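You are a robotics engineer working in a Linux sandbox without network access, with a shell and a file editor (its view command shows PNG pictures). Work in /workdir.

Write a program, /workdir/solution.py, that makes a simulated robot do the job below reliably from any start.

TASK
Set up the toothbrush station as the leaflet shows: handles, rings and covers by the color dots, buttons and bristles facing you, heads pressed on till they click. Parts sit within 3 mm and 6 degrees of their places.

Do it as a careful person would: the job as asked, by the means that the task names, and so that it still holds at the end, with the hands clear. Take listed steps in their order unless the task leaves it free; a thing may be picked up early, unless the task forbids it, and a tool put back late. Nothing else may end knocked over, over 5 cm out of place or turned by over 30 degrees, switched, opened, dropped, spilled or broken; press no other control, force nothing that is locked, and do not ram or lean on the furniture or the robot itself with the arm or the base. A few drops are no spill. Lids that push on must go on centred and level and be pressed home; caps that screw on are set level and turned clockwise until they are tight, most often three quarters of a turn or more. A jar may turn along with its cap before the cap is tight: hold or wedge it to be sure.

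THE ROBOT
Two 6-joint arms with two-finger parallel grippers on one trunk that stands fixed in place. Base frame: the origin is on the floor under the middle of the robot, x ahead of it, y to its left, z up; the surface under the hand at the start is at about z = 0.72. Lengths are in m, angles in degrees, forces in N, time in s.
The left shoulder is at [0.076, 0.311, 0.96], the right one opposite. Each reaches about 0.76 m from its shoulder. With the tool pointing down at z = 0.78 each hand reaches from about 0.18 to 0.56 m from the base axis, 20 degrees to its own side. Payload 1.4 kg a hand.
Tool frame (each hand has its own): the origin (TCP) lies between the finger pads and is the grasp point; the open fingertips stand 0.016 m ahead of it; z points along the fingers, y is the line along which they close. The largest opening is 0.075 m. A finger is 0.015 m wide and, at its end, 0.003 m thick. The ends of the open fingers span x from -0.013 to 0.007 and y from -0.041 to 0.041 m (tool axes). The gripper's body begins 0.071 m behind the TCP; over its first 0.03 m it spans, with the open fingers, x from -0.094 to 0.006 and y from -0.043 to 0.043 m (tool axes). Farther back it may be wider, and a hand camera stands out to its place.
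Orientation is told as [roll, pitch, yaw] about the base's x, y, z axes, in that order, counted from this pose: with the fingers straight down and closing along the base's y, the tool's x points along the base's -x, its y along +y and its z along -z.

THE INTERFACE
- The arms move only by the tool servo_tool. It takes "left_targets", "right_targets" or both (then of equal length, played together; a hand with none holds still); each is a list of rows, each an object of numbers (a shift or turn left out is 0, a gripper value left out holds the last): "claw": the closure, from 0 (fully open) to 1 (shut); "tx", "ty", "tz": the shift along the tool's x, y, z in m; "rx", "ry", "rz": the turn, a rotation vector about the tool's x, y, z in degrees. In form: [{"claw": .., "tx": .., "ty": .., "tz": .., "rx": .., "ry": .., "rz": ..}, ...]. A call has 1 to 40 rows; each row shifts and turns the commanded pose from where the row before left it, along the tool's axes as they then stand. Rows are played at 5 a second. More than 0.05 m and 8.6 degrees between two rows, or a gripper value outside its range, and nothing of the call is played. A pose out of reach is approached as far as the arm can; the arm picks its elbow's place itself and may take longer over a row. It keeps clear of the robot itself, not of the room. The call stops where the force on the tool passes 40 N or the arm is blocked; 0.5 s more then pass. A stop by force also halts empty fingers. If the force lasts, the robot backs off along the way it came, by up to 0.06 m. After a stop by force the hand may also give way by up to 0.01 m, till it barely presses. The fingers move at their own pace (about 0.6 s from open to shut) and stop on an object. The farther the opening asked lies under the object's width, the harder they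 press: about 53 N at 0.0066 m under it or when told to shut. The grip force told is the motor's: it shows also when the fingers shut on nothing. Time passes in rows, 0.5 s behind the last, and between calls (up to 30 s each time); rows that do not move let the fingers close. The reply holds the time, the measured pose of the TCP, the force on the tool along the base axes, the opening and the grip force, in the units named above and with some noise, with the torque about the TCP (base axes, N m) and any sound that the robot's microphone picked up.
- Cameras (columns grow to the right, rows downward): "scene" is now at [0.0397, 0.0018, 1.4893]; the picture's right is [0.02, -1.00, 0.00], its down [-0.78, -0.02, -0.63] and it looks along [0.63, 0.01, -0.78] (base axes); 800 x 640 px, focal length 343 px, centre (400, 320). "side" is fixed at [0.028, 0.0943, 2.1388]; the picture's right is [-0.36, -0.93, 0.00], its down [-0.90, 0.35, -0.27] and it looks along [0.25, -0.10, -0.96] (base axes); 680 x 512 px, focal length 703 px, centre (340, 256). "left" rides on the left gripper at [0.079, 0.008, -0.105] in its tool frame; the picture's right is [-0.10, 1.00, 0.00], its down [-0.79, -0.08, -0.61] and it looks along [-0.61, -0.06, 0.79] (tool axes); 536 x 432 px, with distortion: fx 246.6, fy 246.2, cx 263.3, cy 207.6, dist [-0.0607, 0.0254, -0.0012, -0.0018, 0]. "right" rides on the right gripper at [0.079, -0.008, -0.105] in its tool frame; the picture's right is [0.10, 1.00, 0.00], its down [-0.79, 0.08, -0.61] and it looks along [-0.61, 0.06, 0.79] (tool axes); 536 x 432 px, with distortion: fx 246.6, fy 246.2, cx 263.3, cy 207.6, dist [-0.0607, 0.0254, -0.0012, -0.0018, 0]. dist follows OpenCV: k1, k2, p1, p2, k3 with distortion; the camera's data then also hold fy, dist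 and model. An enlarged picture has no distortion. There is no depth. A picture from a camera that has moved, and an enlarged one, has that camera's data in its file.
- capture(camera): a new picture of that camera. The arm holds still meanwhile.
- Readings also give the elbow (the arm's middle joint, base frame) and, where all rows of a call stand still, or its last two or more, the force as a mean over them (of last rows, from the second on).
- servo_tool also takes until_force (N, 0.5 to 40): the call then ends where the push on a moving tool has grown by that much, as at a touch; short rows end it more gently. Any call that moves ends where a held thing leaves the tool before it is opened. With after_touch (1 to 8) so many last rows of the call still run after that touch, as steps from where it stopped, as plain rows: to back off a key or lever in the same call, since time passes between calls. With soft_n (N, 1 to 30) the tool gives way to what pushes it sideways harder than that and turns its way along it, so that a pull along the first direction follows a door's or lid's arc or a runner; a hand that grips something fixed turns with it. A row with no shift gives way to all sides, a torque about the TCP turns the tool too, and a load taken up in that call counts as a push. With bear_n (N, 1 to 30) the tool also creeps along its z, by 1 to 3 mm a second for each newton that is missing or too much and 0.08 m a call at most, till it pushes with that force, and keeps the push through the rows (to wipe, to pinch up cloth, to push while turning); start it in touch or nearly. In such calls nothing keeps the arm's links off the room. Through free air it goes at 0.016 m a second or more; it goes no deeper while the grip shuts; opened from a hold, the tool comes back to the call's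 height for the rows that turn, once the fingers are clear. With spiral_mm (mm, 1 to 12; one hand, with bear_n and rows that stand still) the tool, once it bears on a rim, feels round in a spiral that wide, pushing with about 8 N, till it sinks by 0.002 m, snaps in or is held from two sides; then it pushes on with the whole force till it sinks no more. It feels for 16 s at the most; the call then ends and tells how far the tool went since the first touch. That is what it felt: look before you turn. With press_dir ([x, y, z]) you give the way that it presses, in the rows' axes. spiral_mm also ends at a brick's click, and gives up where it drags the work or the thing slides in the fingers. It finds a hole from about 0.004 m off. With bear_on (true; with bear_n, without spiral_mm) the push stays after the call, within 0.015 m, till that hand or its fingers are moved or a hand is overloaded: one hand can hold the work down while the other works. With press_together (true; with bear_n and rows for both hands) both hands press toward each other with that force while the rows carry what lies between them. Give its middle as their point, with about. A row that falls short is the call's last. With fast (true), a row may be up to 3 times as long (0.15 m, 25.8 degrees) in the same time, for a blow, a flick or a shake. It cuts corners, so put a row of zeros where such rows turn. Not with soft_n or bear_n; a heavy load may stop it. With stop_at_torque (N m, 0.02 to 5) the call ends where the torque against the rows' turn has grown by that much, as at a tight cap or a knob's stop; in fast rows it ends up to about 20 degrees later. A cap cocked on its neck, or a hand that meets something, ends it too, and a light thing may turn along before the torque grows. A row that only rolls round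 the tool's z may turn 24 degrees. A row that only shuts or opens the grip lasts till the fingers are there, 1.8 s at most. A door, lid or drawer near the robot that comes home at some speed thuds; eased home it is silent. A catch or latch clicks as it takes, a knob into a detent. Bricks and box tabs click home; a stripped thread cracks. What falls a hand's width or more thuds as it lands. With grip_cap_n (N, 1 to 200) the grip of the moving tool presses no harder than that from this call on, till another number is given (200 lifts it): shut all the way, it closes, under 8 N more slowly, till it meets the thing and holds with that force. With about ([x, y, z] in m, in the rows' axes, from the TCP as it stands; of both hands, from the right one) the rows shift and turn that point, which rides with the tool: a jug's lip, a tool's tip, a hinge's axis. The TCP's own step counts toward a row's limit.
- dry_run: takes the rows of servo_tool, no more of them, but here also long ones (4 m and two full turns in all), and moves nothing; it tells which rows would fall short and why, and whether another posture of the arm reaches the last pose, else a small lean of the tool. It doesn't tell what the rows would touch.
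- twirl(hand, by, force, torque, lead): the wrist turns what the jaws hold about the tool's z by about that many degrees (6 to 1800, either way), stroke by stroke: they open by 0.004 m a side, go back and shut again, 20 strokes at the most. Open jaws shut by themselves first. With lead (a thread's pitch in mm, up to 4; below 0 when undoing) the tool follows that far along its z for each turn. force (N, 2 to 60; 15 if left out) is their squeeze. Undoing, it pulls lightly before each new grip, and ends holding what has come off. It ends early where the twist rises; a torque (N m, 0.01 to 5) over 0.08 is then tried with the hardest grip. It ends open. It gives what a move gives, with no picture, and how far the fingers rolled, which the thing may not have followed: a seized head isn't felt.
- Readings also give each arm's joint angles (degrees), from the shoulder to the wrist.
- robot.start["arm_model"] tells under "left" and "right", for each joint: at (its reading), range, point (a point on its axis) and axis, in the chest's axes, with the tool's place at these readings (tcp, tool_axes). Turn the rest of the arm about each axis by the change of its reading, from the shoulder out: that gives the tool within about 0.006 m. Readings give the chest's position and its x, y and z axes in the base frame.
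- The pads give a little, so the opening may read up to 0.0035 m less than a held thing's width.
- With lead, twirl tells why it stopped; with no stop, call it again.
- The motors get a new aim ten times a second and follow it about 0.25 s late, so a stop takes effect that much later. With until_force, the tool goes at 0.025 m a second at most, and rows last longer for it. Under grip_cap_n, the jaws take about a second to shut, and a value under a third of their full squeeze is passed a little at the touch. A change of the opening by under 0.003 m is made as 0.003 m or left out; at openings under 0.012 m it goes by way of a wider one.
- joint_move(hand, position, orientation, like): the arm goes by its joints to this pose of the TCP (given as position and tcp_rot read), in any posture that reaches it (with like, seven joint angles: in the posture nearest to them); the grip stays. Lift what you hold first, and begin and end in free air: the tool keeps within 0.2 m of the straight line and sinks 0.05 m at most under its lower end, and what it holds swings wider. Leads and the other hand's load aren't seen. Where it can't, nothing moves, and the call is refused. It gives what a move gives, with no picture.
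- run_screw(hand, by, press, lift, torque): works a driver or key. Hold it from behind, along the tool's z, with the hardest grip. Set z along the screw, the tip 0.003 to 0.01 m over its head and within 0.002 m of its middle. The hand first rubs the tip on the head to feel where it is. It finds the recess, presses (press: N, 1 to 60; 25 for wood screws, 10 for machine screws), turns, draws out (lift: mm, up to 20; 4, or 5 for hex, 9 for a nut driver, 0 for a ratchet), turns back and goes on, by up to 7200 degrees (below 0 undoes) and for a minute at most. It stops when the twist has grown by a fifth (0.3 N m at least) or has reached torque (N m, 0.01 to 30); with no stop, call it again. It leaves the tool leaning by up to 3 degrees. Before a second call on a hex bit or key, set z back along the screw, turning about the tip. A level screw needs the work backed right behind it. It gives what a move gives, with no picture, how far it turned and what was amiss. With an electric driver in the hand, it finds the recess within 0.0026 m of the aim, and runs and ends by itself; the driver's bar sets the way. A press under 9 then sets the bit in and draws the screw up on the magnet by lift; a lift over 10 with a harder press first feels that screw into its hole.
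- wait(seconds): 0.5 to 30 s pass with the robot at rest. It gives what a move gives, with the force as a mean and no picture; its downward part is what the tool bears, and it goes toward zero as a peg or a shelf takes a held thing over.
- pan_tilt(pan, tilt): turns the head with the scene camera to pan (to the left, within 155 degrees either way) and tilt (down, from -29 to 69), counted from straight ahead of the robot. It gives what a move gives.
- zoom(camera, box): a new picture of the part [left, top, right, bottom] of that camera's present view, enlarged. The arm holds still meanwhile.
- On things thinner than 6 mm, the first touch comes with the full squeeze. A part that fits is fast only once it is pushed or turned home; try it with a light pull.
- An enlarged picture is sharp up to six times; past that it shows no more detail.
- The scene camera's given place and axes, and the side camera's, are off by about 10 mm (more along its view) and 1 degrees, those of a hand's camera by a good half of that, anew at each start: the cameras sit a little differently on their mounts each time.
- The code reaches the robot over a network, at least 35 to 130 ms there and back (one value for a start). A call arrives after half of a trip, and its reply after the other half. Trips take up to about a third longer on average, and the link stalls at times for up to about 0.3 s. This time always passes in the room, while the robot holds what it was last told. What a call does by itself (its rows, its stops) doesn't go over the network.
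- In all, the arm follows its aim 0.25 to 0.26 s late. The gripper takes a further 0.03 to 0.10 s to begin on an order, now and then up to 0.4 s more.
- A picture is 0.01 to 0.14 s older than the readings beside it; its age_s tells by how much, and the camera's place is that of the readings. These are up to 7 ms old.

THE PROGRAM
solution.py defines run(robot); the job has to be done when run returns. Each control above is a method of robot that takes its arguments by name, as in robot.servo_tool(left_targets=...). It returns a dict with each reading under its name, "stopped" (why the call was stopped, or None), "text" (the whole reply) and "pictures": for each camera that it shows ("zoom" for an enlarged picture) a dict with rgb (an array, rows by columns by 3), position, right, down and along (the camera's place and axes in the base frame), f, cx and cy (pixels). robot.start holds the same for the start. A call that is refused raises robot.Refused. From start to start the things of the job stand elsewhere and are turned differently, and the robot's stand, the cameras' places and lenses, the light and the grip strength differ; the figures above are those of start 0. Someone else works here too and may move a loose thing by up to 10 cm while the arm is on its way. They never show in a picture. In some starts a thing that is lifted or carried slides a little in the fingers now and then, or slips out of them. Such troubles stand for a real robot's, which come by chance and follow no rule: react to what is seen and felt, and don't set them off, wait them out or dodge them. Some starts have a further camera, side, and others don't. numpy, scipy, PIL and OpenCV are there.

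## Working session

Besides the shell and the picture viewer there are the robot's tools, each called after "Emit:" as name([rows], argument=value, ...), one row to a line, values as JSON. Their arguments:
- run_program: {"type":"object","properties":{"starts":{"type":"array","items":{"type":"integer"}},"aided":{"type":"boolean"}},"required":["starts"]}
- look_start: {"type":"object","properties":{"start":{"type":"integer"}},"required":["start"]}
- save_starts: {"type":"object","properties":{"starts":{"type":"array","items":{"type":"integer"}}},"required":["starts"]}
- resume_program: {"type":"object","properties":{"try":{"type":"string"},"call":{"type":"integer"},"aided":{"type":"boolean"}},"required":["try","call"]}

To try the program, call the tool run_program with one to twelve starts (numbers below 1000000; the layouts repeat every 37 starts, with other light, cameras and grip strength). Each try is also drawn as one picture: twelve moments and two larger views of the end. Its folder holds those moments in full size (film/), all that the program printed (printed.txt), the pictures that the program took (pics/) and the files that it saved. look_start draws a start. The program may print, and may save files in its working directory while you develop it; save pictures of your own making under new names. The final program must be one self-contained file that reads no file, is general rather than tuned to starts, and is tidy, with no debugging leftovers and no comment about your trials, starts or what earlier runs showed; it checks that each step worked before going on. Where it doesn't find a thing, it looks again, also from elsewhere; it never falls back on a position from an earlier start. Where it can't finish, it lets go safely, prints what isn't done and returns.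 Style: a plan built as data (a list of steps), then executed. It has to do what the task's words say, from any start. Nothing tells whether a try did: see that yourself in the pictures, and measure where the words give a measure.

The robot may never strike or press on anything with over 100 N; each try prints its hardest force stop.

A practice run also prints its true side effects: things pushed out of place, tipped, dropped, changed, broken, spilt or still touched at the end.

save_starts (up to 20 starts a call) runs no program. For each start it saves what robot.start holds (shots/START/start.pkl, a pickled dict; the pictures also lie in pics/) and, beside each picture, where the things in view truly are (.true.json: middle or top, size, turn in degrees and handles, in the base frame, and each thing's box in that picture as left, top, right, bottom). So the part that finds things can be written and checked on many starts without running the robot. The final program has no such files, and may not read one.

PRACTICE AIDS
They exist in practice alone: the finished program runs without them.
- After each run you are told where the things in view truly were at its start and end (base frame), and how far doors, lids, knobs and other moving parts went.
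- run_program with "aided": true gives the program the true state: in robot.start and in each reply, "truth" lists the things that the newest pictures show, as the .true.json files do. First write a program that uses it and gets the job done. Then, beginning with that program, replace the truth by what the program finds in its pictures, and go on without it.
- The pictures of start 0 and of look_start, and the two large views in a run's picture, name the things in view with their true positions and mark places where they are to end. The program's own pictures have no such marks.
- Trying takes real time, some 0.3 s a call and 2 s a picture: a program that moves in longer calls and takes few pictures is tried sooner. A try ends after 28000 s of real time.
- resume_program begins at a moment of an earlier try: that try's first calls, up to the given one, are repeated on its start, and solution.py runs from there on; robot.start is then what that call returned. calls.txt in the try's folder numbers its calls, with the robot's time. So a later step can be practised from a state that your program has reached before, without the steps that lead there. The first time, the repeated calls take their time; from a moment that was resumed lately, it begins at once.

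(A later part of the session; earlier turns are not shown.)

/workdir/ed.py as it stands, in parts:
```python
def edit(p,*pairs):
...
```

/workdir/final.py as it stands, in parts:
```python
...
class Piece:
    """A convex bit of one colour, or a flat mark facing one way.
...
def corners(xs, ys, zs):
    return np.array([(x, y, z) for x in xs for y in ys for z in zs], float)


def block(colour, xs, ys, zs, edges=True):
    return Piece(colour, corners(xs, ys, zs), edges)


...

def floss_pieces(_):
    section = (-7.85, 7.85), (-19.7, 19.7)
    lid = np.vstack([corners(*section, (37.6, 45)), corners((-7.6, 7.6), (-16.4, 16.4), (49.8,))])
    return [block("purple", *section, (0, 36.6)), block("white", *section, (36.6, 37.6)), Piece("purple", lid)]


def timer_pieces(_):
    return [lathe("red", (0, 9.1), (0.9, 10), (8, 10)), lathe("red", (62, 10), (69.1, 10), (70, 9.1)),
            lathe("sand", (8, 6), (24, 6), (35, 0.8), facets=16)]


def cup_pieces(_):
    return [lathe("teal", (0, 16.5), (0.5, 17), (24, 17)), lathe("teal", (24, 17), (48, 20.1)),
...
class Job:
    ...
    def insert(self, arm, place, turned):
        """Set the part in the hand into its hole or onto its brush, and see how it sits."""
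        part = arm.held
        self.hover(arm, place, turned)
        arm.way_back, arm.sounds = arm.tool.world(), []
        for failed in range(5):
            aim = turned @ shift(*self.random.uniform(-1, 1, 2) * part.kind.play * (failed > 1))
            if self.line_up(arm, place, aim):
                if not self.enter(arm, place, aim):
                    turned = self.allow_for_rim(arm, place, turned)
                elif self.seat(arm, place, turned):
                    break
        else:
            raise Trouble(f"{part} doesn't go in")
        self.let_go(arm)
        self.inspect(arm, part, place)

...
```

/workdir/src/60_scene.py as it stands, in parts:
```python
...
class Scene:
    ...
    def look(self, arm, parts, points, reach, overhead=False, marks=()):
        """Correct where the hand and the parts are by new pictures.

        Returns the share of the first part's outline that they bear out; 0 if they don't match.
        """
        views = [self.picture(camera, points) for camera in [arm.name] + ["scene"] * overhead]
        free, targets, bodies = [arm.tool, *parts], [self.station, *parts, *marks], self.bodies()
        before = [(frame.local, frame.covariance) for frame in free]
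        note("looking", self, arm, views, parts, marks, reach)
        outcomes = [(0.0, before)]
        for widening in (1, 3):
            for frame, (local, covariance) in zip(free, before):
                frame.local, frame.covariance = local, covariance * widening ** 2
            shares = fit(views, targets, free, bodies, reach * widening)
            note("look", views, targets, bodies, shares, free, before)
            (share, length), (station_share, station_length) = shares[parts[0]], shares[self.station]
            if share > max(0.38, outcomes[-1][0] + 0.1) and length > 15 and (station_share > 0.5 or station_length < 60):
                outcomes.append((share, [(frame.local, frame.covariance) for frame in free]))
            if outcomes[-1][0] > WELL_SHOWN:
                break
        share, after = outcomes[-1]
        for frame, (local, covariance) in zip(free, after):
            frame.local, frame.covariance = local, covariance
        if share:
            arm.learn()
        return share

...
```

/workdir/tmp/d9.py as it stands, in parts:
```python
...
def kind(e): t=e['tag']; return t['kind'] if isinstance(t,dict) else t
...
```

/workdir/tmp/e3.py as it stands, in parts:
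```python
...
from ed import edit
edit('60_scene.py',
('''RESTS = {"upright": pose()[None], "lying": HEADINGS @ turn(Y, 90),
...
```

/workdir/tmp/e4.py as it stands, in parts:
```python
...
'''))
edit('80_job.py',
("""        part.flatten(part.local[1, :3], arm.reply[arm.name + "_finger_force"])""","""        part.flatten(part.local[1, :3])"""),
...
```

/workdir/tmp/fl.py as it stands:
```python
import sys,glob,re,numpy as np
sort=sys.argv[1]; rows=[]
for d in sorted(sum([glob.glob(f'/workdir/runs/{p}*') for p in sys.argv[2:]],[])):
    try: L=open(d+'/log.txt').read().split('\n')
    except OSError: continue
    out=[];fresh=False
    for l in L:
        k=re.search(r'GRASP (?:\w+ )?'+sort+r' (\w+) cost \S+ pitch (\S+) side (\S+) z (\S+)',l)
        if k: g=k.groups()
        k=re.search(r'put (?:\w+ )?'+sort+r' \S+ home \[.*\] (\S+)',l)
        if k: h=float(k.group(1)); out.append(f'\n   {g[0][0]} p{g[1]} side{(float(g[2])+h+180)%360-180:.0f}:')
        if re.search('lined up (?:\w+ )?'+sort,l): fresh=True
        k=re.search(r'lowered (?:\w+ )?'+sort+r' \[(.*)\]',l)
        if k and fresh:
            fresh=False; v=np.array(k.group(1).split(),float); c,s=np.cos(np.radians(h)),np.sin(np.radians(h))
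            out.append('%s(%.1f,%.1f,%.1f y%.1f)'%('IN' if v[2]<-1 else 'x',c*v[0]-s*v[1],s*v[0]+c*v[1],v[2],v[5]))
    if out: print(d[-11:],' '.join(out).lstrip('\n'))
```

```bash
cd /workdir; python - <<'EOF'
from ed import edit
edit('30_shapes.py',(('def floss_pieces(_):','def timer_pieces(_):'),'''def floss_pieces(_):
    def section(half_width, z, inset, rise):
        """The seam's width at a height, and the two wide faces, which are set back from it by a bevel."""
        return np.vstack([corners((-7, 7), (-half_width, half_width), (z,)),
                          corners((-8, 8), (inset - half_width, half_width - inset), (z + rise,))])

    body = np.vstack([section(19.85, 0, 1, 1), section(19.85, 36.6, 1, 0)])
    lid = np.vstack([section(19.85, 37.6, 1, 0), section(19.85, 46, 1, -0.4), section(15.85, 50, 0.4, -1)])
    return [Piece("purple", body), block("white", (-8, 8), (-19.85, 19.85), (36.6, 37.6)), Piece("purple", lid)]


'''))
edit('80_job.py',('part.kind.play * (failed > 1))','part.kind.play * 0.6 * max(failed - 1, 0))'))
edit('60_scene.py',('station_share > 0.5 or','station_share > 0.42 or'))
EOF
grep -n "def floss_pieces" -A14 src/30_shapes.py; python build.py; cat solution.py; cat devrun.py; awk 'length>120' final.py
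```

```text
58:def floss_pieces(_):
59-    def section(half_width, z, inset, rise):
60-        """The seam's width at a height, and the two wide faces, which are set back from it by a bevel."""
61-        return np.vstack([corners((-7, 7), (-half_width, half_width), (z,)),
62-                          corners((-8, 8), (inset - half_width, half_width - inset), (z + rise,))])
63-
64-    body = np.vstack([section(19.85, 0, 1, 1), section(19.85, 36.6, 1, 0)])
65-    lid = np.vstack([section(19.85, 37.6, 1, 0), section(19.85, 46, 1, -0.4), section(15.85, 50, 0.4, -1)])
66-    return [Piece("purple", body), block("white", (-8, 8), (-19.85, 19.85), (36.6, 37.6)), Piece("purple", lid)]
67-
68-
69-def timer_pieces(_):
70-    return [lathe("red", (0, 9.1), (0.9, 10), (8, 10)), lathe("red", (62, 10), (69.1, 10), (70, 9.1)),
71-            lathe("sand", (8, 6), (24, 6), (35, 0.8), facets=16)]
72-
import sys; sys.path.insert(0,'/workdir')
import devrun
def run(robot): devrun.whole(robot)
"""dev: logging around main.py"""
import re,sys,os,time,pickle,traceback,resource; sys.path.insert(0,'/workdir')
import importlib.util
def _load(path):
    spec=importlib.util.spec_from_file_location('main',path); mod=importlib.util.module_from_spec(spec); sys.modules['main']=mod; spec.loader.exec_module(mod); return mod
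import main as m
from main import *
np.set_printoptions(suppress=True,linewidth=220,precision=1)
class Spy:
    def __init__(s,robot,n=0): s.robot=robot; s.start=robot.start; s.Refused=robot.Refused; s.n=n; s.t=0; s.truth={}; s.log=[]; s.pics={}
    def __getattr__(s,name):
        if name.startswith('__'): raise AttributeError(name)
        f=getattr(s.robot,name)
        def call(**kw):
            try: r=f(**kw)
            except s.Refused as e: s.n+=1; print(f'{s.n:4d} {s.t:5.0f}s REFUSED',name,str(e)[:200]); raise
            s.n+=1; s.t=r.get('time_s',s.t)
            s.last=r.pop('truth',[]) or []
            for t in s.last: s.truth[t['name']]=dict(t,n=s.n)
            if name=='zoom':
                os.makedirs('raw',exist_ok=True); cv2.imwrite(f'raw/{s.n:04d}.jpg',r['pictures']['zoom']['rgb'][...,::-1],[cv2.IMWRITE_JPEG_QUALITY,95,cv2.IMWRITE_JPEG_SAMPLING_FACTOR,cv2.IMWRITE_JPEG_SAMPLING_FACTOR_444])
            if r.get('heard') or r.get('stopped'): print(f'{s.n:4d} {s.t:5.0f}s EVENT heard:',r.get('heard'),'stopped:',r.get('stopped'),'widths',r.get('left_grip_width'),r.get('right_grip_width'))
            odd=[k for k in r if not re.match(r'(left|right)_|time_s|chest|head pan|stopped|text|pictures|heard|truth|taken|\d\.\d\d times|(left|right) joints allow',k)]
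            if odd: print(f'{s.n:4d} {s.t:5.0f}s EVENT odd:',[(k,r[k]) for k in odd])
            s.log.append((s.n,name,{k:v for k,v in kw.items() if 'targets' not in k},{k:v for k,v in r.items() if k not in('pictures','text')}))
            return r
        return call
G=dict(spy=None,job=None,out=None,data=[],looks=[])
_print=print
def print(*a): _print(*a,file=G['out'],flush=True)
def f(x):
    if isinstance(x,np.ndarray): return np.array2string(x,precision=1,floatmode='fixed').replace('  ',' ').replace('[ ','[')
    if isinstance(x,(float,np.floating)): return '%.1f'%x
    if isinstance(x,Arm): return x.name
    if isinstance(x,Part): return str(x)[4:]
    return str(x)
def nm(b,S=None):
    S=S or G['job'].scene
    return f(b) if isinstance(b,Part) else 'st' if b is S.station else 'mat' if b is S.mat else 'tool' if any(b is a.tool for a in S.arms) else '?'
ARM=('error','covariance','lag','pulse_lag','command','joints','opening','reading','way_back')
def snapshot(S):
    holders=[None]+[a.tool for a in S.arms]+S.parts
    return pickle.loads(pickle.dumps(dict(base=S.base,head=S.head.local,leaflet=S.leaflet.local,dots=S.dots,gains=S.gains,stands=[(x.local,x.solids[0].__dict__) for x in S.stands],
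        lenses={k:{**{a:b for a,b in v.items() if a!='rgb'},'shape':v['rgb'].shape} for k,v in S.lenses.items()},
        arms=[dict({k:getattr(a,k) for k in ARM},camera=a.camera.local,held=S.parts.index(a.held) if a.held else None,reply={k:v for k,v in a.reply.items() if k not in('pictures','text')}) for a in S.arms],
        parts=[(p.colour,p.state,p.touched,[h is p.parent for h in holders].index(True),p.local,p.covariance) for p in S.parts])))
class Still:
    Refused=KeyError
    def __init__(s,start): s.start=start
    def capture(s,camera): return {'pictures':{camera:s.start['pictures'][camera]}}
def restore(d,robot=None):
    job=Job(Still(pickle.load(open('/workdir/shots/0/start.pkl','rb')))); S=job.scene; S.robot=robot
    S.head.local,S.leaflet.local,S.dots,S.gains=d['head'],d['leaflet'],d['dots'],d['gains']; S.stands=[Frame(l,solids=[Solid(**x)]) for l,x in d['stands']]
    S.lenses={k:dict(v,rgb=np.zeros(v['shape'],np.uint8)) for k,v in d['lenses'].items()}
    holders=[None]+[a.tool for a in S.arms]+S.parts
    for p,(c,st,t,par,l,cov) in zip(S.parts,d['parts']): p.colour,p.state,p.touched,p.parent,p.local,p.covariance=c,st,t,holders[par],l,cov
    for a,x in zip(S.arms,d['arms']):
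        for k in ARM: setattr(a,k,x[k])
        a.camera.local,a.held,a.reply,a.robot=x['camera'],None if x['held'] is None else S.parts[x['held']],x['reply'],robot
    for a in S.arms:
        if a.held: a.held.flatten(a.held.local[1,:3])
    S.stand_at(d['base']); return job
def record(kind,S,views,**more):
    spy=G['spy']; cams={id(c):k for k,c in S.cameras.items()}
    G['looks'].append(dict(more,kind=kind,n=spy.n,views=[(v.n,cams[id(v.frame)],v.focal,v.centre) for v in views],state=snapshot(S),truth=dict(spy.truth)))
def note(tag,*a):
    spy=G['spy']; head=f'{spy.n:4d} {spy.t:5.0f}s'
    if not isinstance(tag,str): return
    if tag=='looking':
        S,arm,views,parts,marks,reach=a; record('look',S,views,arm=S.arms.index(arm),parts=[S.parts.index(p) for p in parts],marks=[S.parts.index(p) for p in marks],reach=reach)
    elif tag=='look':
        views,targets,bodies,shares,free,before=a
        txt=' '.join(f'{nm(b)} {s:.2f}/{l:.0f}' for b,(s,l) in shares.items() if l>15 or b in free)
        txt+=' | '+' '.join(f'{nm(fr)} {f(to_twist(inverse(b[0])@fr.local))}' for fr,b in zip(free,before))
        print(head,'  look',txt)
    elif tag=='survey':
        S,views,gone,missing=a
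        if missing:
            record('survey',S,views,missing=[S.parts.index(p) for p in missing])
            if len(missing)<15: print(head,'SURVEY','; '.join(f(p)+(f' gone from {apply((gone[p][0].world() if gone[p][0] else np.eye(4))@gone[p][1],Z*p.kind.height/2).round()}' if p in gone else '')+(f' at {p.middle().round()} tilt {angle_between(p.local[:3,2],Z):.0f}' if p.state!='unseen' else ' UNSEEN') for p in missing))
    elif tag=='settle': print(head,'    settle',f(a[0]),np.round(a[1],2).tolist())
    elif tag=='camera': print(head,'camera',a[0].name,f(to_twist(inverse(a[0].camera.local)@MOUNT(a[0]))),[round(float(s),2) for d in a[1] for s,_ in d.values()])
    elif tag=='parts':
        print(head,'base',f(to_twist(inverse(a[0].base))),'parts','; '.join(f'{f(p)} '+(f'{p.middle().round().astype(int).tolist()}'+(f' tilt {angle_between(p.local[:3,2],Z):.0f}' if p.local[2,2]<.99 else '') if p.state!='unseen' else 'UNSEEN') for p in a[0].parts if not p.kind.stand or p.state=='unseen'))
    elif tag=='grasp':
        p,g,b=a; h=g.hold
        print(head,'GRASP',f(p),'NONE' if h is None else g.arm.name+' cost %.1f pitch %.0f side %.0f z %.0f open %.0f'%(g.cost,pitch_of(h),np.degrees(np.arctan2(-h[0,1],h[1,1])),h[2,3],g.opening),f'BLOCKED by {b}' if b else '','cpu %.0f'%time.process_time())
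    elif tag=='data': G['data'].append((spy.n,a[0],a[1].name,a[1].held and a[1].held.sort,a[1].held and a[1].held.local,a[1].joints.copy(),*a[2:]))
    elif tag=='trouble': print(head,'TROUBLE',a[0],'' if isinstance(a[0],Trouble) else traceback.format_exc())
    elif tag=='placed': print(head,tag,*[f(x) for x in a]); truth(a[0])
    else: print(head,tag,*[f(x) for x in a])
def MOUNT(arm):
    s=G['spy'].start; return inverse(tool_reading(s,arm.name))@camera_pose(s['pictures'][arm.name]) if arm.name in s.get('pictures',{}) else arm.camera.local
def save(label=''):
    job,spy=G['job'],G['spy']; os.makedirs('states',exist_ok=True)
    pickle.dump(snapshot(job.scene),open(f'states/{spy.n:04d}.pkl','wb')); print(f'{spy.n:4d} {spy.t:5.0f}s == saved',label)
def begin(robot,state=None):
    pickle.dump({k:v for k,v in robot.start.items() if k!='pictures'},open('start.pkl','wb'))
    G['out']=open('log.txt','w'); m.note=note; spy=G['spy']=Spy(robot,int(os.path.basename(state)[:4]) if state else 0)
    vo=Scene.view_of
    def view_of(s,c,p): v=vo(s,c,p); v.n=spy.n; return v
    Scene.view_of=view_of
    job=G['job']=restore(pickle.load(open(state,'rb')),spy) if state else Job(spy)
    return job
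def end():
    pickle.dump(G['data'],open('data.pkl','wb')); pickle.dump(G['looks'],open('looks.pkl','wb'))
    pickle.dump(G['spy'].log,open('calls.pkl','wb')); print('cpu %.0f mem %.0f'%(time.process_time(),resource.getrusage(0).ru_maxrss/1e3))
def truth(part):
    for t in G['spy'].last+[t for t in G['spy'].truth.values() if t['n']>G['spy'].n-2 and t['n']<G['spy'].n]:
        n=t['name']
        if (part.sort=='head' and 'brush head' in n or part.sort!='head' and part.sort in n and (part.colour or '') in n) and norm(np.array(t['centre'])*1e3-apply(inverse(G['job'].scene.base),part.middle()))<45: print('      truth',n,t['centre'],t['yaw'],t['tilt']); break
def heads():
    S=G['job'].scene; spy=G['spy']; out=[]
    if not spy.truth: return
    for p in S.parts:
        if p.sort=='head' and p.state=='placed':
            S.picture('scene',p.points(),2); c=apply(inverse(S.base),p.middle())
            L=[t for t in spy.last if 'brush head' in t['name'] and norm(np.array(t['centre'])*1e3-c)<30]; H=[t for t in spy.last if 'handle' in t['name'] and p.colour in t['name']]
            out.append(f"{p.colour} {L[0]['yaw']+90 if L else '?'} (handle {H[0]['yaw']+90 if H else '?'}; believed {heading_of(p.world()):.0f} {heading_of(p.parent.world()):.0f})")
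    print('HEADS','; '.join(out))
def final():
    S=G['job'].scene; spy=G['spy']; T={}
    if not spy.truth: return
    for y in BRUSH_PLACES:
        S.picture('scene',np.array([[BRUSH_ROW,y,135.]]))
        for t in spy.last: T[t['name'],round(t['centre'][1]*20) if 'head' in t['name'] and 'brush head' in t['name'] else 0]=t
    S.picture('scene',S.station.points())
    for t in spy.last: T.setdefault((t['name'],0),t) if 'brush head' not in t['name'] else 0
    print('FINAL','; '.join(f"{n.split()[0]} {n.split()[-1]} z{t['centre'][2]*1e3:.0f} y{t['yaw']+90:.0f} t{t['tilt']}" for (n,_),t in sorted(T.items(),key=lambda kv:kv[0][0].split()[-1])))
def is_start(robot,ns):
    return any(os.path.exists(f'/workdir/shots/{n}/start.pkl') and abs(np.subtract(*[r['left_position']+r['right_position'] for r in (pickle.load(open(f'/workdir/shots/{n}/start.pkl','rb')),robot.start)])).max()<.002 for n in ns)
def twist(job):
    """turn the handles wrong on purpose, then let the check put them right"""
    H=[p for p in job.scene.parts if p.sort=='handle']; print('TWIST')
    for p,by in zip(H,(7,-7,9,-9)):
        job.askew=lambda h:(9,by)
        with attempt(job,p): job.straighten(p)
    del job.askew; clear_away(job); final()
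    Check(H+[p for p in job.scene.parts if p.sort=='cover']).carry_out(job); final()
def whole(robot,state=None,extra=None):
    """main.run with logging; with a state it goes on from there"""
    job=begin(robot,state); m.Job=lambda r:job
    if state: job.prepare=lambda:None
    co,cc=Move.carry_out,Check.carry_out
    def carry_out(step,j):
        if step.part.state!='placed': save(f(step.part)+(' aside' if step.home is None else ''))
        co(step,j)
    def check(step,j):
        save('check'); cc(step,j)
        if [p for p in j.scene.parts if p.sort=='head' and p.state=='placed'] and not [p for p in j.scene.parts if p.sort=='cover' and p.touched]: heads()
    Move.carry_out=carry_out; Check.carry_out=check; m.print=lambda t: None if t.startswith('Working') else _print(t)
    try: m.run(G['spy']); final(); extra and extra(job)
    except Exception: print(traceback.format_exc()); _print('CRASH',traceback.format_exc()[-400:])
    finally: end()
        rim = circle(1, 0, 12)[:, :2] * self.half[:2] if self.rounding else corners((-1, 1), (-1, 0, 1), (0,))[:, :2] * self.half[:2]
                   (68, 76, 60, 52, 44, 108), 40, pitch=55, weight=0.8, stand=box((10, 85), (-26, 26), (0, 4), slack=7)),
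    "tube": Kind(tube_pieces, (rod(14, 0, 40), box((-11, 11), (-18, 18), (40, 66), 8), box((-7, 7), (-20.6, 20.6), (66, 99.5))),
    "floss": Kind(floss_pieces, (box((-7.9, 7.9), (-19.7, 19.7), (0, 49.8)),), 180, (41, 33, 22, 10), 20, play=0.45, flats=90),
    "cover": Kind(cover_pieces, (rod(12.5, 0, 31),), 0, (19, 25, 12), 14, COLLAR_TOP + 38, 28, play=0.8, rests=ANY_REST),
        position, orientation, like = (self.reply[f"{self.name}_{key}"] for key in ("position", "tcp_rot", "joint angles"))
        return np.array([to_twist(back @ moved @ local) * 100 for moved in self.tool_at(self.joints + np.eye(6) / 100)]).T
    return [line[:np.argmin(np.r_[clear, False])] for line, clear in zip(lines, flags)], np.array([clear.all() for clear in flags])
    targets = np.where(np.isnan(targets), tips, targets) + random.normal(0, 12, (count, 6)) * (random.uniform(size=(count, 1)) < 0.3)
            part.reset(part.home.pose() @ turn(Z, heading) @ shift(z=height), (1.5, 1.5, 4), (4, 4, 15 * bool(part.kind.period)))
            found += [(*self.explain_at_home(part, views, evidence), part) for part in alike if part.touched and part.home]
        views = [view for view in views if view.frame is self.head and view.contains(view.project(part.points()), 8).all()]
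            if share > max(0.38, outcomes[-1][0] + 0.1) and length > 15 and (station_share > 0.42 or station_length < 60):
            shots.append((self.picture(arm.name, tips), [Frame(finger.local, arm.tool, finger.pieces) for finger in arm.fingers]))
            own[live] += np.where(gaps > TIGHTEST, (12 / np.maximum(gaps, TIGHT)) ** 2 + 20 * (TIGHT - gaps).clip(0), np.inf)
        costs += 2.5 * (angle_between(tools[:, :3, 0], missed[:3, 0]) + angle_between(tools[:, :3, 2], missed[:3, 2]) < 25)
                                  scene.obstacles(arm, [part, *place.stack, *ignored]), np.where(costs < best.cost, costs, np.inf))
                passed = np.array(taking(part.world() @ hold, backs[manner, 0]) + putting(part.kind, tools[manner, frame], backs[manner, 0]))
    return part.state == "loose" and abs(part.middle()[1]) < 200 and cost_behind_brushes(scene, part, part.home) > DETOUR
        if arm.gaps(joints, scene.obstacles(arm, part.chain())).min() < (TIGHT / 2 if grasp.cost < 50 else 2 * TIGHTEST):
        if arm.opening < SHUT or not self.scene.look(arm, [part, *stack[:1]], points, 3 + 2 * slip, bool(place), stack[1:]):
        arm.settle(part.local, lifted @ place.pose() @ turned, within(1.5, 1.5, 9, 2, 2, 2 if part.kind.period else 99), 3)
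        """A part that rests on the rim but seems to be over it is misjudged along the line of sight: aim off by that."""
```

Emit:
run_program(starts=[24,60,55,62,41,44], aided=true)

```text
start 24: the program ran to its end; ended at 1108 s after 947 calls; force stops 0; side effects: none; picture: runs/028_start24/film.png
truly, at the start (base frame, m): blue toothbrush handle middle [0.4, -0.194, 0.745], turned -90.0 degrees; blue name ring middle [0.579, 0.26, 0.743], turned -90.0 degrees; blue bristle cover middle [0.57, -0.238, 0.747], turned 82.0 degrees; green toothbrush handle middle [0.401, 0.421, 0.745], turned -90.0 degrees; green name ring middle [0.579, -0.152, 0.743], turned -90.0 degrees; green bristle cover middle [0.533, 0.402, 0.747], turned 170.0 degrees; pink toothbrush handle middle [0.401, 0.356, 0.745], turned -90.0 degrees; pink name ring middle [0.579, -0.1, 0.743], turned -90.0 degrees; pink bristle cover middle [0.552, 0.504, 0.733], turned -12.0 degrees; yellow toothbrush handle middle [0.4, -0.261, 0.745], turned -90.0 degrees; yellow name ring middle [0.579, 0.312, 0.743], turned -90.0 degrees; yellow bristle cover middle [0.519, -0.194, 0.747], turned -114.0 degrees; small toothpaste tube middle [0.43, 0.295, 0.781], turned -149.0 degrees; purple floss case middle [0.593, 0.038, 0.757], turned -56.0 degrees; red sand timer middle [0.534, -0.058, 0.767], turned 171.0 degrees; teal rinse cup middle [0.529, 0.078, 0.756], turned -36.0 degrees
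truly, at the end (base frame, m): blue toothbrush handle middle [0.437, 0.173, 0.813], turned -91.0 degrees; blue name ring middle [0.437, 0.174, 0.865], turned -75.0 degrees; blue bristle cover middle [0.438, 0.173, 0.923], turned 81.0 degrees; green toothbrush handle middle [0.437, 0.111, 0.813], turned -89.0 degrees; green name ring middle [0.437, 0.111, 0.865], turned -66.0 degrees; green bristle cover middle [0.437, 0.11, 0.923], turned 101.0 degrees; pink toothbrush handle middle [0.437, 0.049, 0.813], turned -93.0 degrees; pink name ring middle [0.437, 0.049, 0.865], turned -140.0 degrees; pink bristle cover middle [0.437, 0.049, 0.923], turned -18.0 degrees; yellow toothbrush handle middle [0.437, -0.013, 0.813], turned -90.0 degrees; yellow name ring middle [0.437, -0.013, 0.865], turned -127.0 degrees; yellow bristle cover middle [0.438, -0.013, 0.923], turned -85.0 degrees; small toothpaste tube middle [0.37, 0.175, 0.789], turned -91.0 degrees; purple floss case middle [0.371, 0.11, 0.765], turned -91.0 degrees; red sand timer middle [0.371, 0.045, 0.775], turned 140.0 degrees; teal rinse cup middle [0.371, -0.013, 0.764], turned 34.0 degrees
The station is set up.

start 60: the program ran to its end; ended at 1052 s after 892 calls; force stops 0; side effects: none; picture: runs/028_start60/film.png
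truly, at the start (base frame, m): blue toothbrush handle middle [0.4, -0.294, 0.745], turned -90.0 degrees; blue name ring middle [0.579, 0.16, 0.743], turned -90.0 degrees; blue bristle cover middle [0.572, -0.365, 0.747], turned -90.0 degrees; green toothbrush handle middle [0.401, 0.321, 0.745], turned -90.0 degrees; green name ring middle [0.579, -0.252, 0.743], turned -90.0 degrees; green bristle cover middle [0.56, 0.277, 0.747], turned -126.0 degrees; pink toothbrush handle middle [0.401, 0.256, 0.745], turned -90.0 degrees; pink name ring middle [0.579, -0.2, 0.743], turned -90.0 degrees; pink bristle cover middle [0.599, 0.338, 0.747], turned -25.0 degrees; yellow toothbrush handle middle [0.4, -0.361, 0.745], turned -90.0 degrees; yellow name ring middle [0.579, 0.212, 0.743], turned -90.0 degrees; yellow bristle cover middle [0.522, -0.342, 0.747], turned -4.0 degrees; small toothpaste tube middle [0.313, 0.176, 0.781], turned -134.0 degrees; purple floss case middle [0.522, 0.084, 0.757], turned 161.0 degrees; red sand timer middle [0.651, -0.283, 0.755], turned 74.0 degrees; teal rinse cup middle [0.379, -0.193, 0.756], turned -54.0 degrees
truly, at the end (base frame, m): blue toothbrush handle middle [0.437, 0.073, 0.813], turned -89.0 degrees; blue name ring middle [0.437, 0.073, 0.865], turned -103.0 degrees; blue bristle cover middle [0.436, 0.074, 0.923], turned -59.0 degrees; green toothbrush handle middle [0.437, 0.011, 0.813], turned -89.0 degrees; green name ring middle [0.437, 0.01, 0.865], turned -45.0 degrees; green bristle cover middle [0.437, 0.011, 0.922], turned 161.0 degrees; pink toothbrush handle middle [0.437, -0.052, 0.813], turned -90.0 degrees; pink name ring middle [0.437, -0.051, 0.865], turned -93.0 degrees; pink bristle cover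 middle [0.437, -0.052, 0.923], turned -70.0 degrees; yellow toothbrush handle middle [0.437, -0.113, 0.813], turned -90.0 degrees; yellow name ring middle [0.437, -0.113, 0.865], turned -121.0 degrees; yellow bristle cover middle [0.437, -0.112, 0.923], turned 40.0 degrees; small toothpaste tube middle [0.371, 0.075, 0.789], turned -90.0 degrees; purple floss case middle [0.371, 0.01, 0.765], turned -90.0 degrees; red sand timer middle [0.371, -0.054, 0.775], turned 72.0 degrees; teal rinse cup middle [0.37, -0.113, 0.764], turned -85.0 degrees
The station is set up.

start 55: the program ran to its end; ended at 1153 s after 973 calls; force stops 0; side effects: none; picture: runs/028_start55/film.png
truly, at the start (base frame, m): blue toothbrush handle middle [0.4, -0.294, 0.745], turned -90.0 degrees; blue name ring middle [0.579, 0.16, 0.743], turned -90.0 degrees; blue bristle cover middle [0.563, -0.347, 0.747], turned -137.0 degrees; green toothbrush handle middle [0.401, 0.321, 0.745], turned -90.0 degrees; green name ring middle [0.579, -0.252, 0.743], turned -90.0 degrees; green bristle cover middle [0.517, 0.275, 0.747], turned -90.0 degrees; pink toothbrush handle middle [0.401, 0.256, 0.745], turned -90.0 degrees; pink name ring middle [0.579, -0.2, 0.743], turned -90.0 degrees; pink bristle cover middle [0.564, 0.379, 0.747], turned 165.0 degrees; yellow toothbrush handle middle [0.4, -0.361, 0.745], turned -90.0 degrees; yellow name ring middle [0.579, 0.212, 0.743], turned -90.0 degrees; yellow bristle cover middle [0.501, -0.313, 0.747], turned 3.0 degrees; small toothpaste tube middle [0.416, 0.199, 0.781], turned -155.0 degrees; purple floss case middle [0.569, 0.109, 0.757], turned 51.0 degrees; red sand timer middle [0.392, -0.243, 0.767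], turned -80.0 degrees; teal rinse cup middle [0.523, -0.053, 0.756], turned -27.0 degrees
truly, at the end (base frame, m): blue toothbrush handle middle [0.437, 0.073, 0.813], turned -88.0 degrees; blue name ring middle [0.437, 0.073, 0.865], turned -64.0 degrees; blue bristle cover middle [0.437, 0.073, 0.923], turned -60.0 degrees; green toothbrush handle middle [0.437, 0.011, 0.813], turned -90.0 degrees; green name ring middle [0.437, 0.011, 0.865], turned -50.0 degrees; green bristle cover middle [0.437, 0.011, 0.923], turned -150.0 degrees; pink toothbrush handle middle [0.437, -0.051, 0.813], turned -89.0 degrees; pink name ring middle [0.437, -0.052, 0.865], turned -94.0 degrees; pink bristle cover middle [0.438, -0.051, 0.924], turned 175.0 degrees; yellow toothbrush handle middle [0.437, -0.113, 0.813], turned -88.0 degrees; yellow name ring middle [0.438, -0.112, 0.865], turned -100.0 degrees; yellow bristle cover middle [0.438, -0.113, 0.923], turned 49.0 degrees; small toothpaste tube middle [0.371, 0.075, 0.789], turned -90.0 degrees; purple floss case middle [0.371, 0.01, 0.765], turned 90.0 degrees; red sand timer middle [0.371, -0.054, 0.775], turned -81.0 degrees; teal rinse cup middle [0.37, -0.113, 0.764], turned -101.0 degrees
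The station is set up.

start 62: the program ran to its end; ended at 1139 s after 956 calls; force stops 0; side effects: none; picture: runs/028_start62/film.png
truly, at the start (base frame, m): blue toothbrush handle middle [0.4, -0.294, 0.745], turned -90.0 degrees; blue name ring middle [0.579, 0.16, 0.743], turned -90.0 degrees; blue bristle cover middle [0.541, -0.385, 0.747], turned -22.0 degrees; green toothbrush handle middle [0.401, 0.321, 0.745], turned -90.0 degrees; green name ring middle [0.579, -0.252, 0.743], turned -90.0 degrees; green bristle cover middle [0.517, 0.3, 0.747], turned -91.0 degrees; pink toothbrush handle middle [0.401, 0.256, 0.745], turned -90.0 degrees; pink name ring middle [0.579, -0.2, 0.743], turned -90.0 degrees; pink bristle cover middle [0.6, 0.348, 0.747], turned 19.0 degrees; yellow toothbrush handle middle [0.4, -0.361, 0.745], turned -90.0 degrees; yellow name ring middle [0.579, 0.212, 0.743], turned -90.0 degrees; yellow bristle cover middle [0.517, -0.315, 0.747], turned -90.0 degrees; small toothpaste tube middle [0.423, 0.172, 0.781], turned 89.0 degrees; purple floss case middle [0.564, 0.063, 0.757], turned 120.0 degrees; red sand timer middle [0.43, -0.194, 0.767], turned -163.0 degrees; teal rinse cup middle [0.572, -0.046, 0.756], turned -56.0 degrees
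truly, at the end (base frame, m): blue toothbrush handle middle [0.437, 0.073, 0.813], turned -90.0 degrees; blue name ring middle [0.437, 0.073, 0.865], turned -87.0 degrees; blue bristle cover middle [0.437, 0.073, 0.923], turned 7.0 degrees; green toothbrush handle middle [0.437, 0.011, 0.813], turned -88.0 degrees; green name ring middle [0.437, 0.011, 0.865], turned -48.0 degrees; green bristle cover middle [0.437, 0.011, 0.923], turned -163.0 degrees; pink toothbrush handle middle [0.437, -0.052, 0.813], turned -90.0 degrees; pink name ring middle [0.437, -0.052, 0.865], turned -88.0 degrees; pink bristle cover middle [0.437, -0.052, 0.922], turned -44.0 degrees; yellow toothbrush handle middle [0.437, -0.113, 0.813], turned -90.0 degrees; yellow name ring middle [0.437, -0.113, 0.865], turned -118.0 degrees; yellow bristle cover middle [0.438, -0.113, 0.923], turned -48.0 degrees; small toothpaste tube middle [0.371, 0.075, 0.789], turned 90.0 degrees; purple floss case middle [0.371, 0.01, 0.765], turned -89.0 degrees; red sand timer middle [0.371, -0.054, 0.775], turned -163.0 degrees; teal rinse cup middle [0.371, -0.113, 0.764], turned -117.0 degrees
The station is set up.

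start 41: the program ran to its end; ended at 1165 s after 928 calls; force stops 0; side effects: none; picture: runs/028_start41/film.png
truly, at the start (base frame, m): blue toothbrush handle middle [0.4, -0.294, 0.745], turned -90.0 degrees; blue name ring middle [0.579, 0.16, 0.743], turned -90.0 degrees; blue bristle cover middle [0.549, -0.369, 0.747], turned 38.0 degrees; green toothbrush handle middle [0.4, 0.321, 0.745], turned -90.0 degrees; green name ring middle [0.579, -0.252, 0.743], turned -90.0 degrees; green bristle cover middle [0.52, 0.293, 0.747], turned 7.0 degrees; pink toothbrush handle middle [0.401, 0.256, 0.745], turned -90.0 degrees; pink name ring middle [0.579, -0.2, 0.743], turned -90.0 degrees; pink bristle cover middle [0.563, 0.4, 0.732], turned -180.0 degrees; yellow toothbrush handle middle [0.4, -0.36, 0.745], turned -90.0 degrees; yellow name ring middle [0.579, 0.212, 0.743], turned -90.0 degrees; yellow bristle cover middle [0.517, -0.315, 0.747], turned -90.0 degrees; small toothpaste tube middle [0.439, 0.175, 0.781], turned 165.0 degrees; purple floss case middle [0.453, -0.19, 0.757], turned 123.0 degrees; red sand timer middle [0.353, -0.238, 0.767], turned 148.0 degrees; teal rinse cup middle [0.522, -0.017, 0.756], turned 59.0 degrees
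truly, at the end (base frame, m): blue toothbrush handle middle [0.437, 0.074, 0.813], turned -90.0 degrees; blue name ring middle [0.437, 0.073, 0.865], turned -56.0 degrees; blue bristle cover middle [0.438, 0.074, 0.923], turned 114.0 degrees; green toothbrush handle middle [0.437, 0.011, 0.813], turned -88.0 degrees; green name ring middle [0.437, 0.011, 0.865], turned -43.0 degrees; green bristle cover middle [0.437, 0.011, 0.922], turned -67.0 degrees; pink toothbrush handle middle [0.437, -0.051, 0.813], turned -89.0 degrees; pink name ring middle [0.437, -0.051, 0.865], turned -90.0 degrees; pink bristle cover middle [0.438, -0.051, 0.922], turned 15.0 degrees; yellow toothbrush handle middle [0.436, -0.113, 0.813], turned -89.0 degrees; yellow name ring middle [0.436, -0.113, 0.865], turned -119.0 degrees; yellow bristle cover middle [0.437, -0.112, 0.923], turned -45.0 degrees; small toothpaste tube middle [0.371, 0.076, 0.789], turned -90.0 degrees; purple floss case middle [0.371, 0.011, 0.765], turned 90.0 degrees; red sand timer middle [0.371, -0.054, 0.775], turned -167.0 degrees; teal rinse cup middle [0.371, -0.113, 0.764], turned -15.0 degrees
The station is set up.

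start 44: the program ran to its end; ended at 1386 s after 1210 calls; force stops 0; side effects: none; picture: runs/028_start44/film.png
truly, at the start (base frame, m): blue toothbrush handle middle [0.35, -0.344, 0.745], turned -90.0 degrees; blue name ring middle [0.529, 0.11, 0.743], turned -90.0 degrees; blue bristle cover middle [0.573, -0.45, 0.732], turned 85.0 degrees; green toothbrush handle middle [0.351, 0.271, 0.745], turned -90.0 degrees; green name ring middle [0.529, -0.302, 0.743], turned -90.0 degrees; green bristle cover middle [0.467, 0.225, 0.747], turned -90.0 degrees; pink toothbrush handle middle [0.351, 0.206, 0.745], turned -90.0 degrees; pink name ring middle [0.529, -0.25, 0.743], turned -90.0 degrees; pink bristle cover middle [0.518, 0.35, 0.735], turned -148.0 degrees; yellow toothbrush handle middle [0.35, -0.411, 0.745], turned -90.0 degrees; yellow name ring middle [0.529, 0.162, 0.743], turned -90.0 degrees; yellow bristle cover middle [0.467, -0.365, 0.747], turned -90.0 degrees; small toothpaste tube middle [0.335, 0.154, 0.781], turned -105.0 degrees; purple floss case middle [0.457, -0.045, 0.757], turned -123.0 degrees; red sand timer middle [0.287, -0.235, 0.767], turned 40.0 degrees; teal rinse cup middle [0.5, -0.142, 0.756], turned -96.0 degrees
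truly, at the end (base frame, m): blue toothbrush handle middle [0.387, 0.023, 0.813], turned -89.0 degrees; blue name ring middle [0.387, 0.023, 0.865], turned -117.0 degrees; blue bristle cover middle [0.386, 0.023, 0.923], turned 179.0 degrees; green toothbrush handle middle [0.387, -0.039, 0.813], turned -89.0 degrees; green name ring middle [0.387, -0.039, 0.865], turned -31.0 degrees; green bristle cover middle [0.387, -0.039, 0.923], turned -135.0 degrees; pink toothbrush handle middle [0.387, -0.101, 0.813], turned -89.0 degrees; pink name ring middle [0.386, -0.101, 0.865], turned -59.0 degrees; pink bristle cover middle [0.388, -0.101, 0.923], turned 134.0 degrees; yellow toothbrush handle middle [0.387, -0.163, 0.813], turned -90.0 degrees; yellow name ring middle [0.387, -0.163, 0.865], turned -135.0 degrees; yellow bristle cover middle [0.388, -0.163, 0.922], turned -30.0 degrees; small toothpaste tube middle [0.321, 0.025, 0.789], turned -90.0 degrees; purple floss case middle [0.32, -0.041, 0.765], turned -90.0 degrees; red sand timer middle [0.321, -0.104, 0.775], turned 56.0 degrees; teal rinse cup middle [0.321, -0.163, 0.764], turned -66.0 degrees
The station is set up.
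```

```bash
cd /workdir; python sm.py 028; python tmp/fl.py floss 028 2>&1 | tail -20
```

```text
== 028_start24
343 SURVEY green cover gone from [126. 322. -15.] at [ 33. 318. -15.] tilt 0
 HEADS yellow ? (handle 0.0; believed 1 0); pink ? (handle -3.0; believed -1 -3); blue ? (handle -1.0; believed 1 -0); green ? (handle 1.0; believed 2 
 FINAL ca:-1 ha:-1 ha:1 ha:-3 ha:0
 cpu 72 mem 184
== 028_start41
 HEADS blue ? (handle 0.0; believed 1 1); green ? (handle 2.0; believed -1 2); pink ? (handle 1.0; believed -2 0); yellow ? (handle 1.0; believed -2 0)
647 astray [0.2 -0.7 1.4 -0.1 0.2 0.3]
 FINAL ca:180 ha:0 ha:2 ha:1 ha:1
 cpu 71 mem 173
== 028_start44
64 put floss 15.4 upright [-75 -540 -42] 30
 HEADS green ? (handle 1.0; believed 1 1); blue ? (handle 1.0; believed 1 1); pink ? (handle 1.0; believed 0 -0); yellow ? (handle 0.0; believed 1 -1)
691 AGAIN pink cover after [1.8 0.8 0.8 8.5 -9.7 -74.3]
707 put blue cover 34.9 lying [-75 -462 -42] 15.1
965 TROUBLE the floss doesn't go in
1121 SURVEY timer UNSEEN
1191 AGAIN timer after [-1.4 2.6 -0.3 2.5 0.3 44.7]
 FINAL ca:0 ha:1 ha:1 ha:1 ha:0
 cpu 90 mem 188
== 028_start55
 HEADS yellow ? (handle 2.0; believed -2 1); pink ? (handle 1.0; believed 1 1); green ? (handle 0.0; believed 1 -0); blue ? (handle 2.0; believed 2 2)
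617 SURVEY pink cover gone from [157. 399. -15.] at [ 84. 350. -14.] tilt 0
618 TROUBLE the pink cover has moved
 FINAL ca:180 ha:2 ha:0 ha:1 ha:2
 cpu 74 mem 177
== 028_start60
 HEADS green ? (handle 1.0; believed -1 1); pink ? (handle 0.0; believed -1 -1); yellow ? (handle 0.0; believed -3 -1); blue ? (handle 1.0; believed 2 
884 review floss 93.0 [ 1.6 1.1 0.2 3.9 1.9 -179.5]
 FINAL ca:0 ha:1 ha:1 ha:0 ha:0
 cpu 68 mem 172
== 028_start62
 HEADS green ? (handle 0.0; believed -4 -0); yellow ? (handle 0.0; believed 0 -1); pink ? (handle 0.0; believed -0 -0); blue ? (handle 0.0; believed 2 
749 put floss 15.5 upright [-75 540 -42] 150
 FINAL ca:1 ha:0 ha:2 ha:0 ha:0
 cpu 75 mem 178
/workdir/tmp/fl.py:12: SyntaxWarning: invalid escape sequence '\w'
  if re.search('lined up (?:\w+ )?'+sort,l): fresh=True
028_start24    r p40 side0: IN(-0.3,-0.8,-3.7 y-0.4)
028_start41    r p30 side0: IN(-0.3,-0.9,-3.5 y-0.3)
028_start44    r p30 side90: x(0.8,0.2,1.6 y0.1) IN(-0.5,-0.4,-1.4 y0.4) IN(-0.4,-0.5,-1.7 y0.7) IN(-0.5,-0.3,-1.4 y-0.3) x(-1.1,0.2,-1.0 y-0.4) 
   r p30 side90: x(0.6,0.3,0.9 y-0.1) IN(-0.3,-0.6,-1.1 y0.7) IN(-0.7,0.2,-2.0 y0.3)
028_start55    l p30 side0: IN(-0.5,0.6,-4.5 y0.8)
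028_start60    l p30 side0: IN(0.0,0.5,-1.5 y0.3)
028_start62    l p30 side0: x(-0.2,0.0,-0.2 y1.1) IN(-0.4,0.4,-4.9 y0.4)
```

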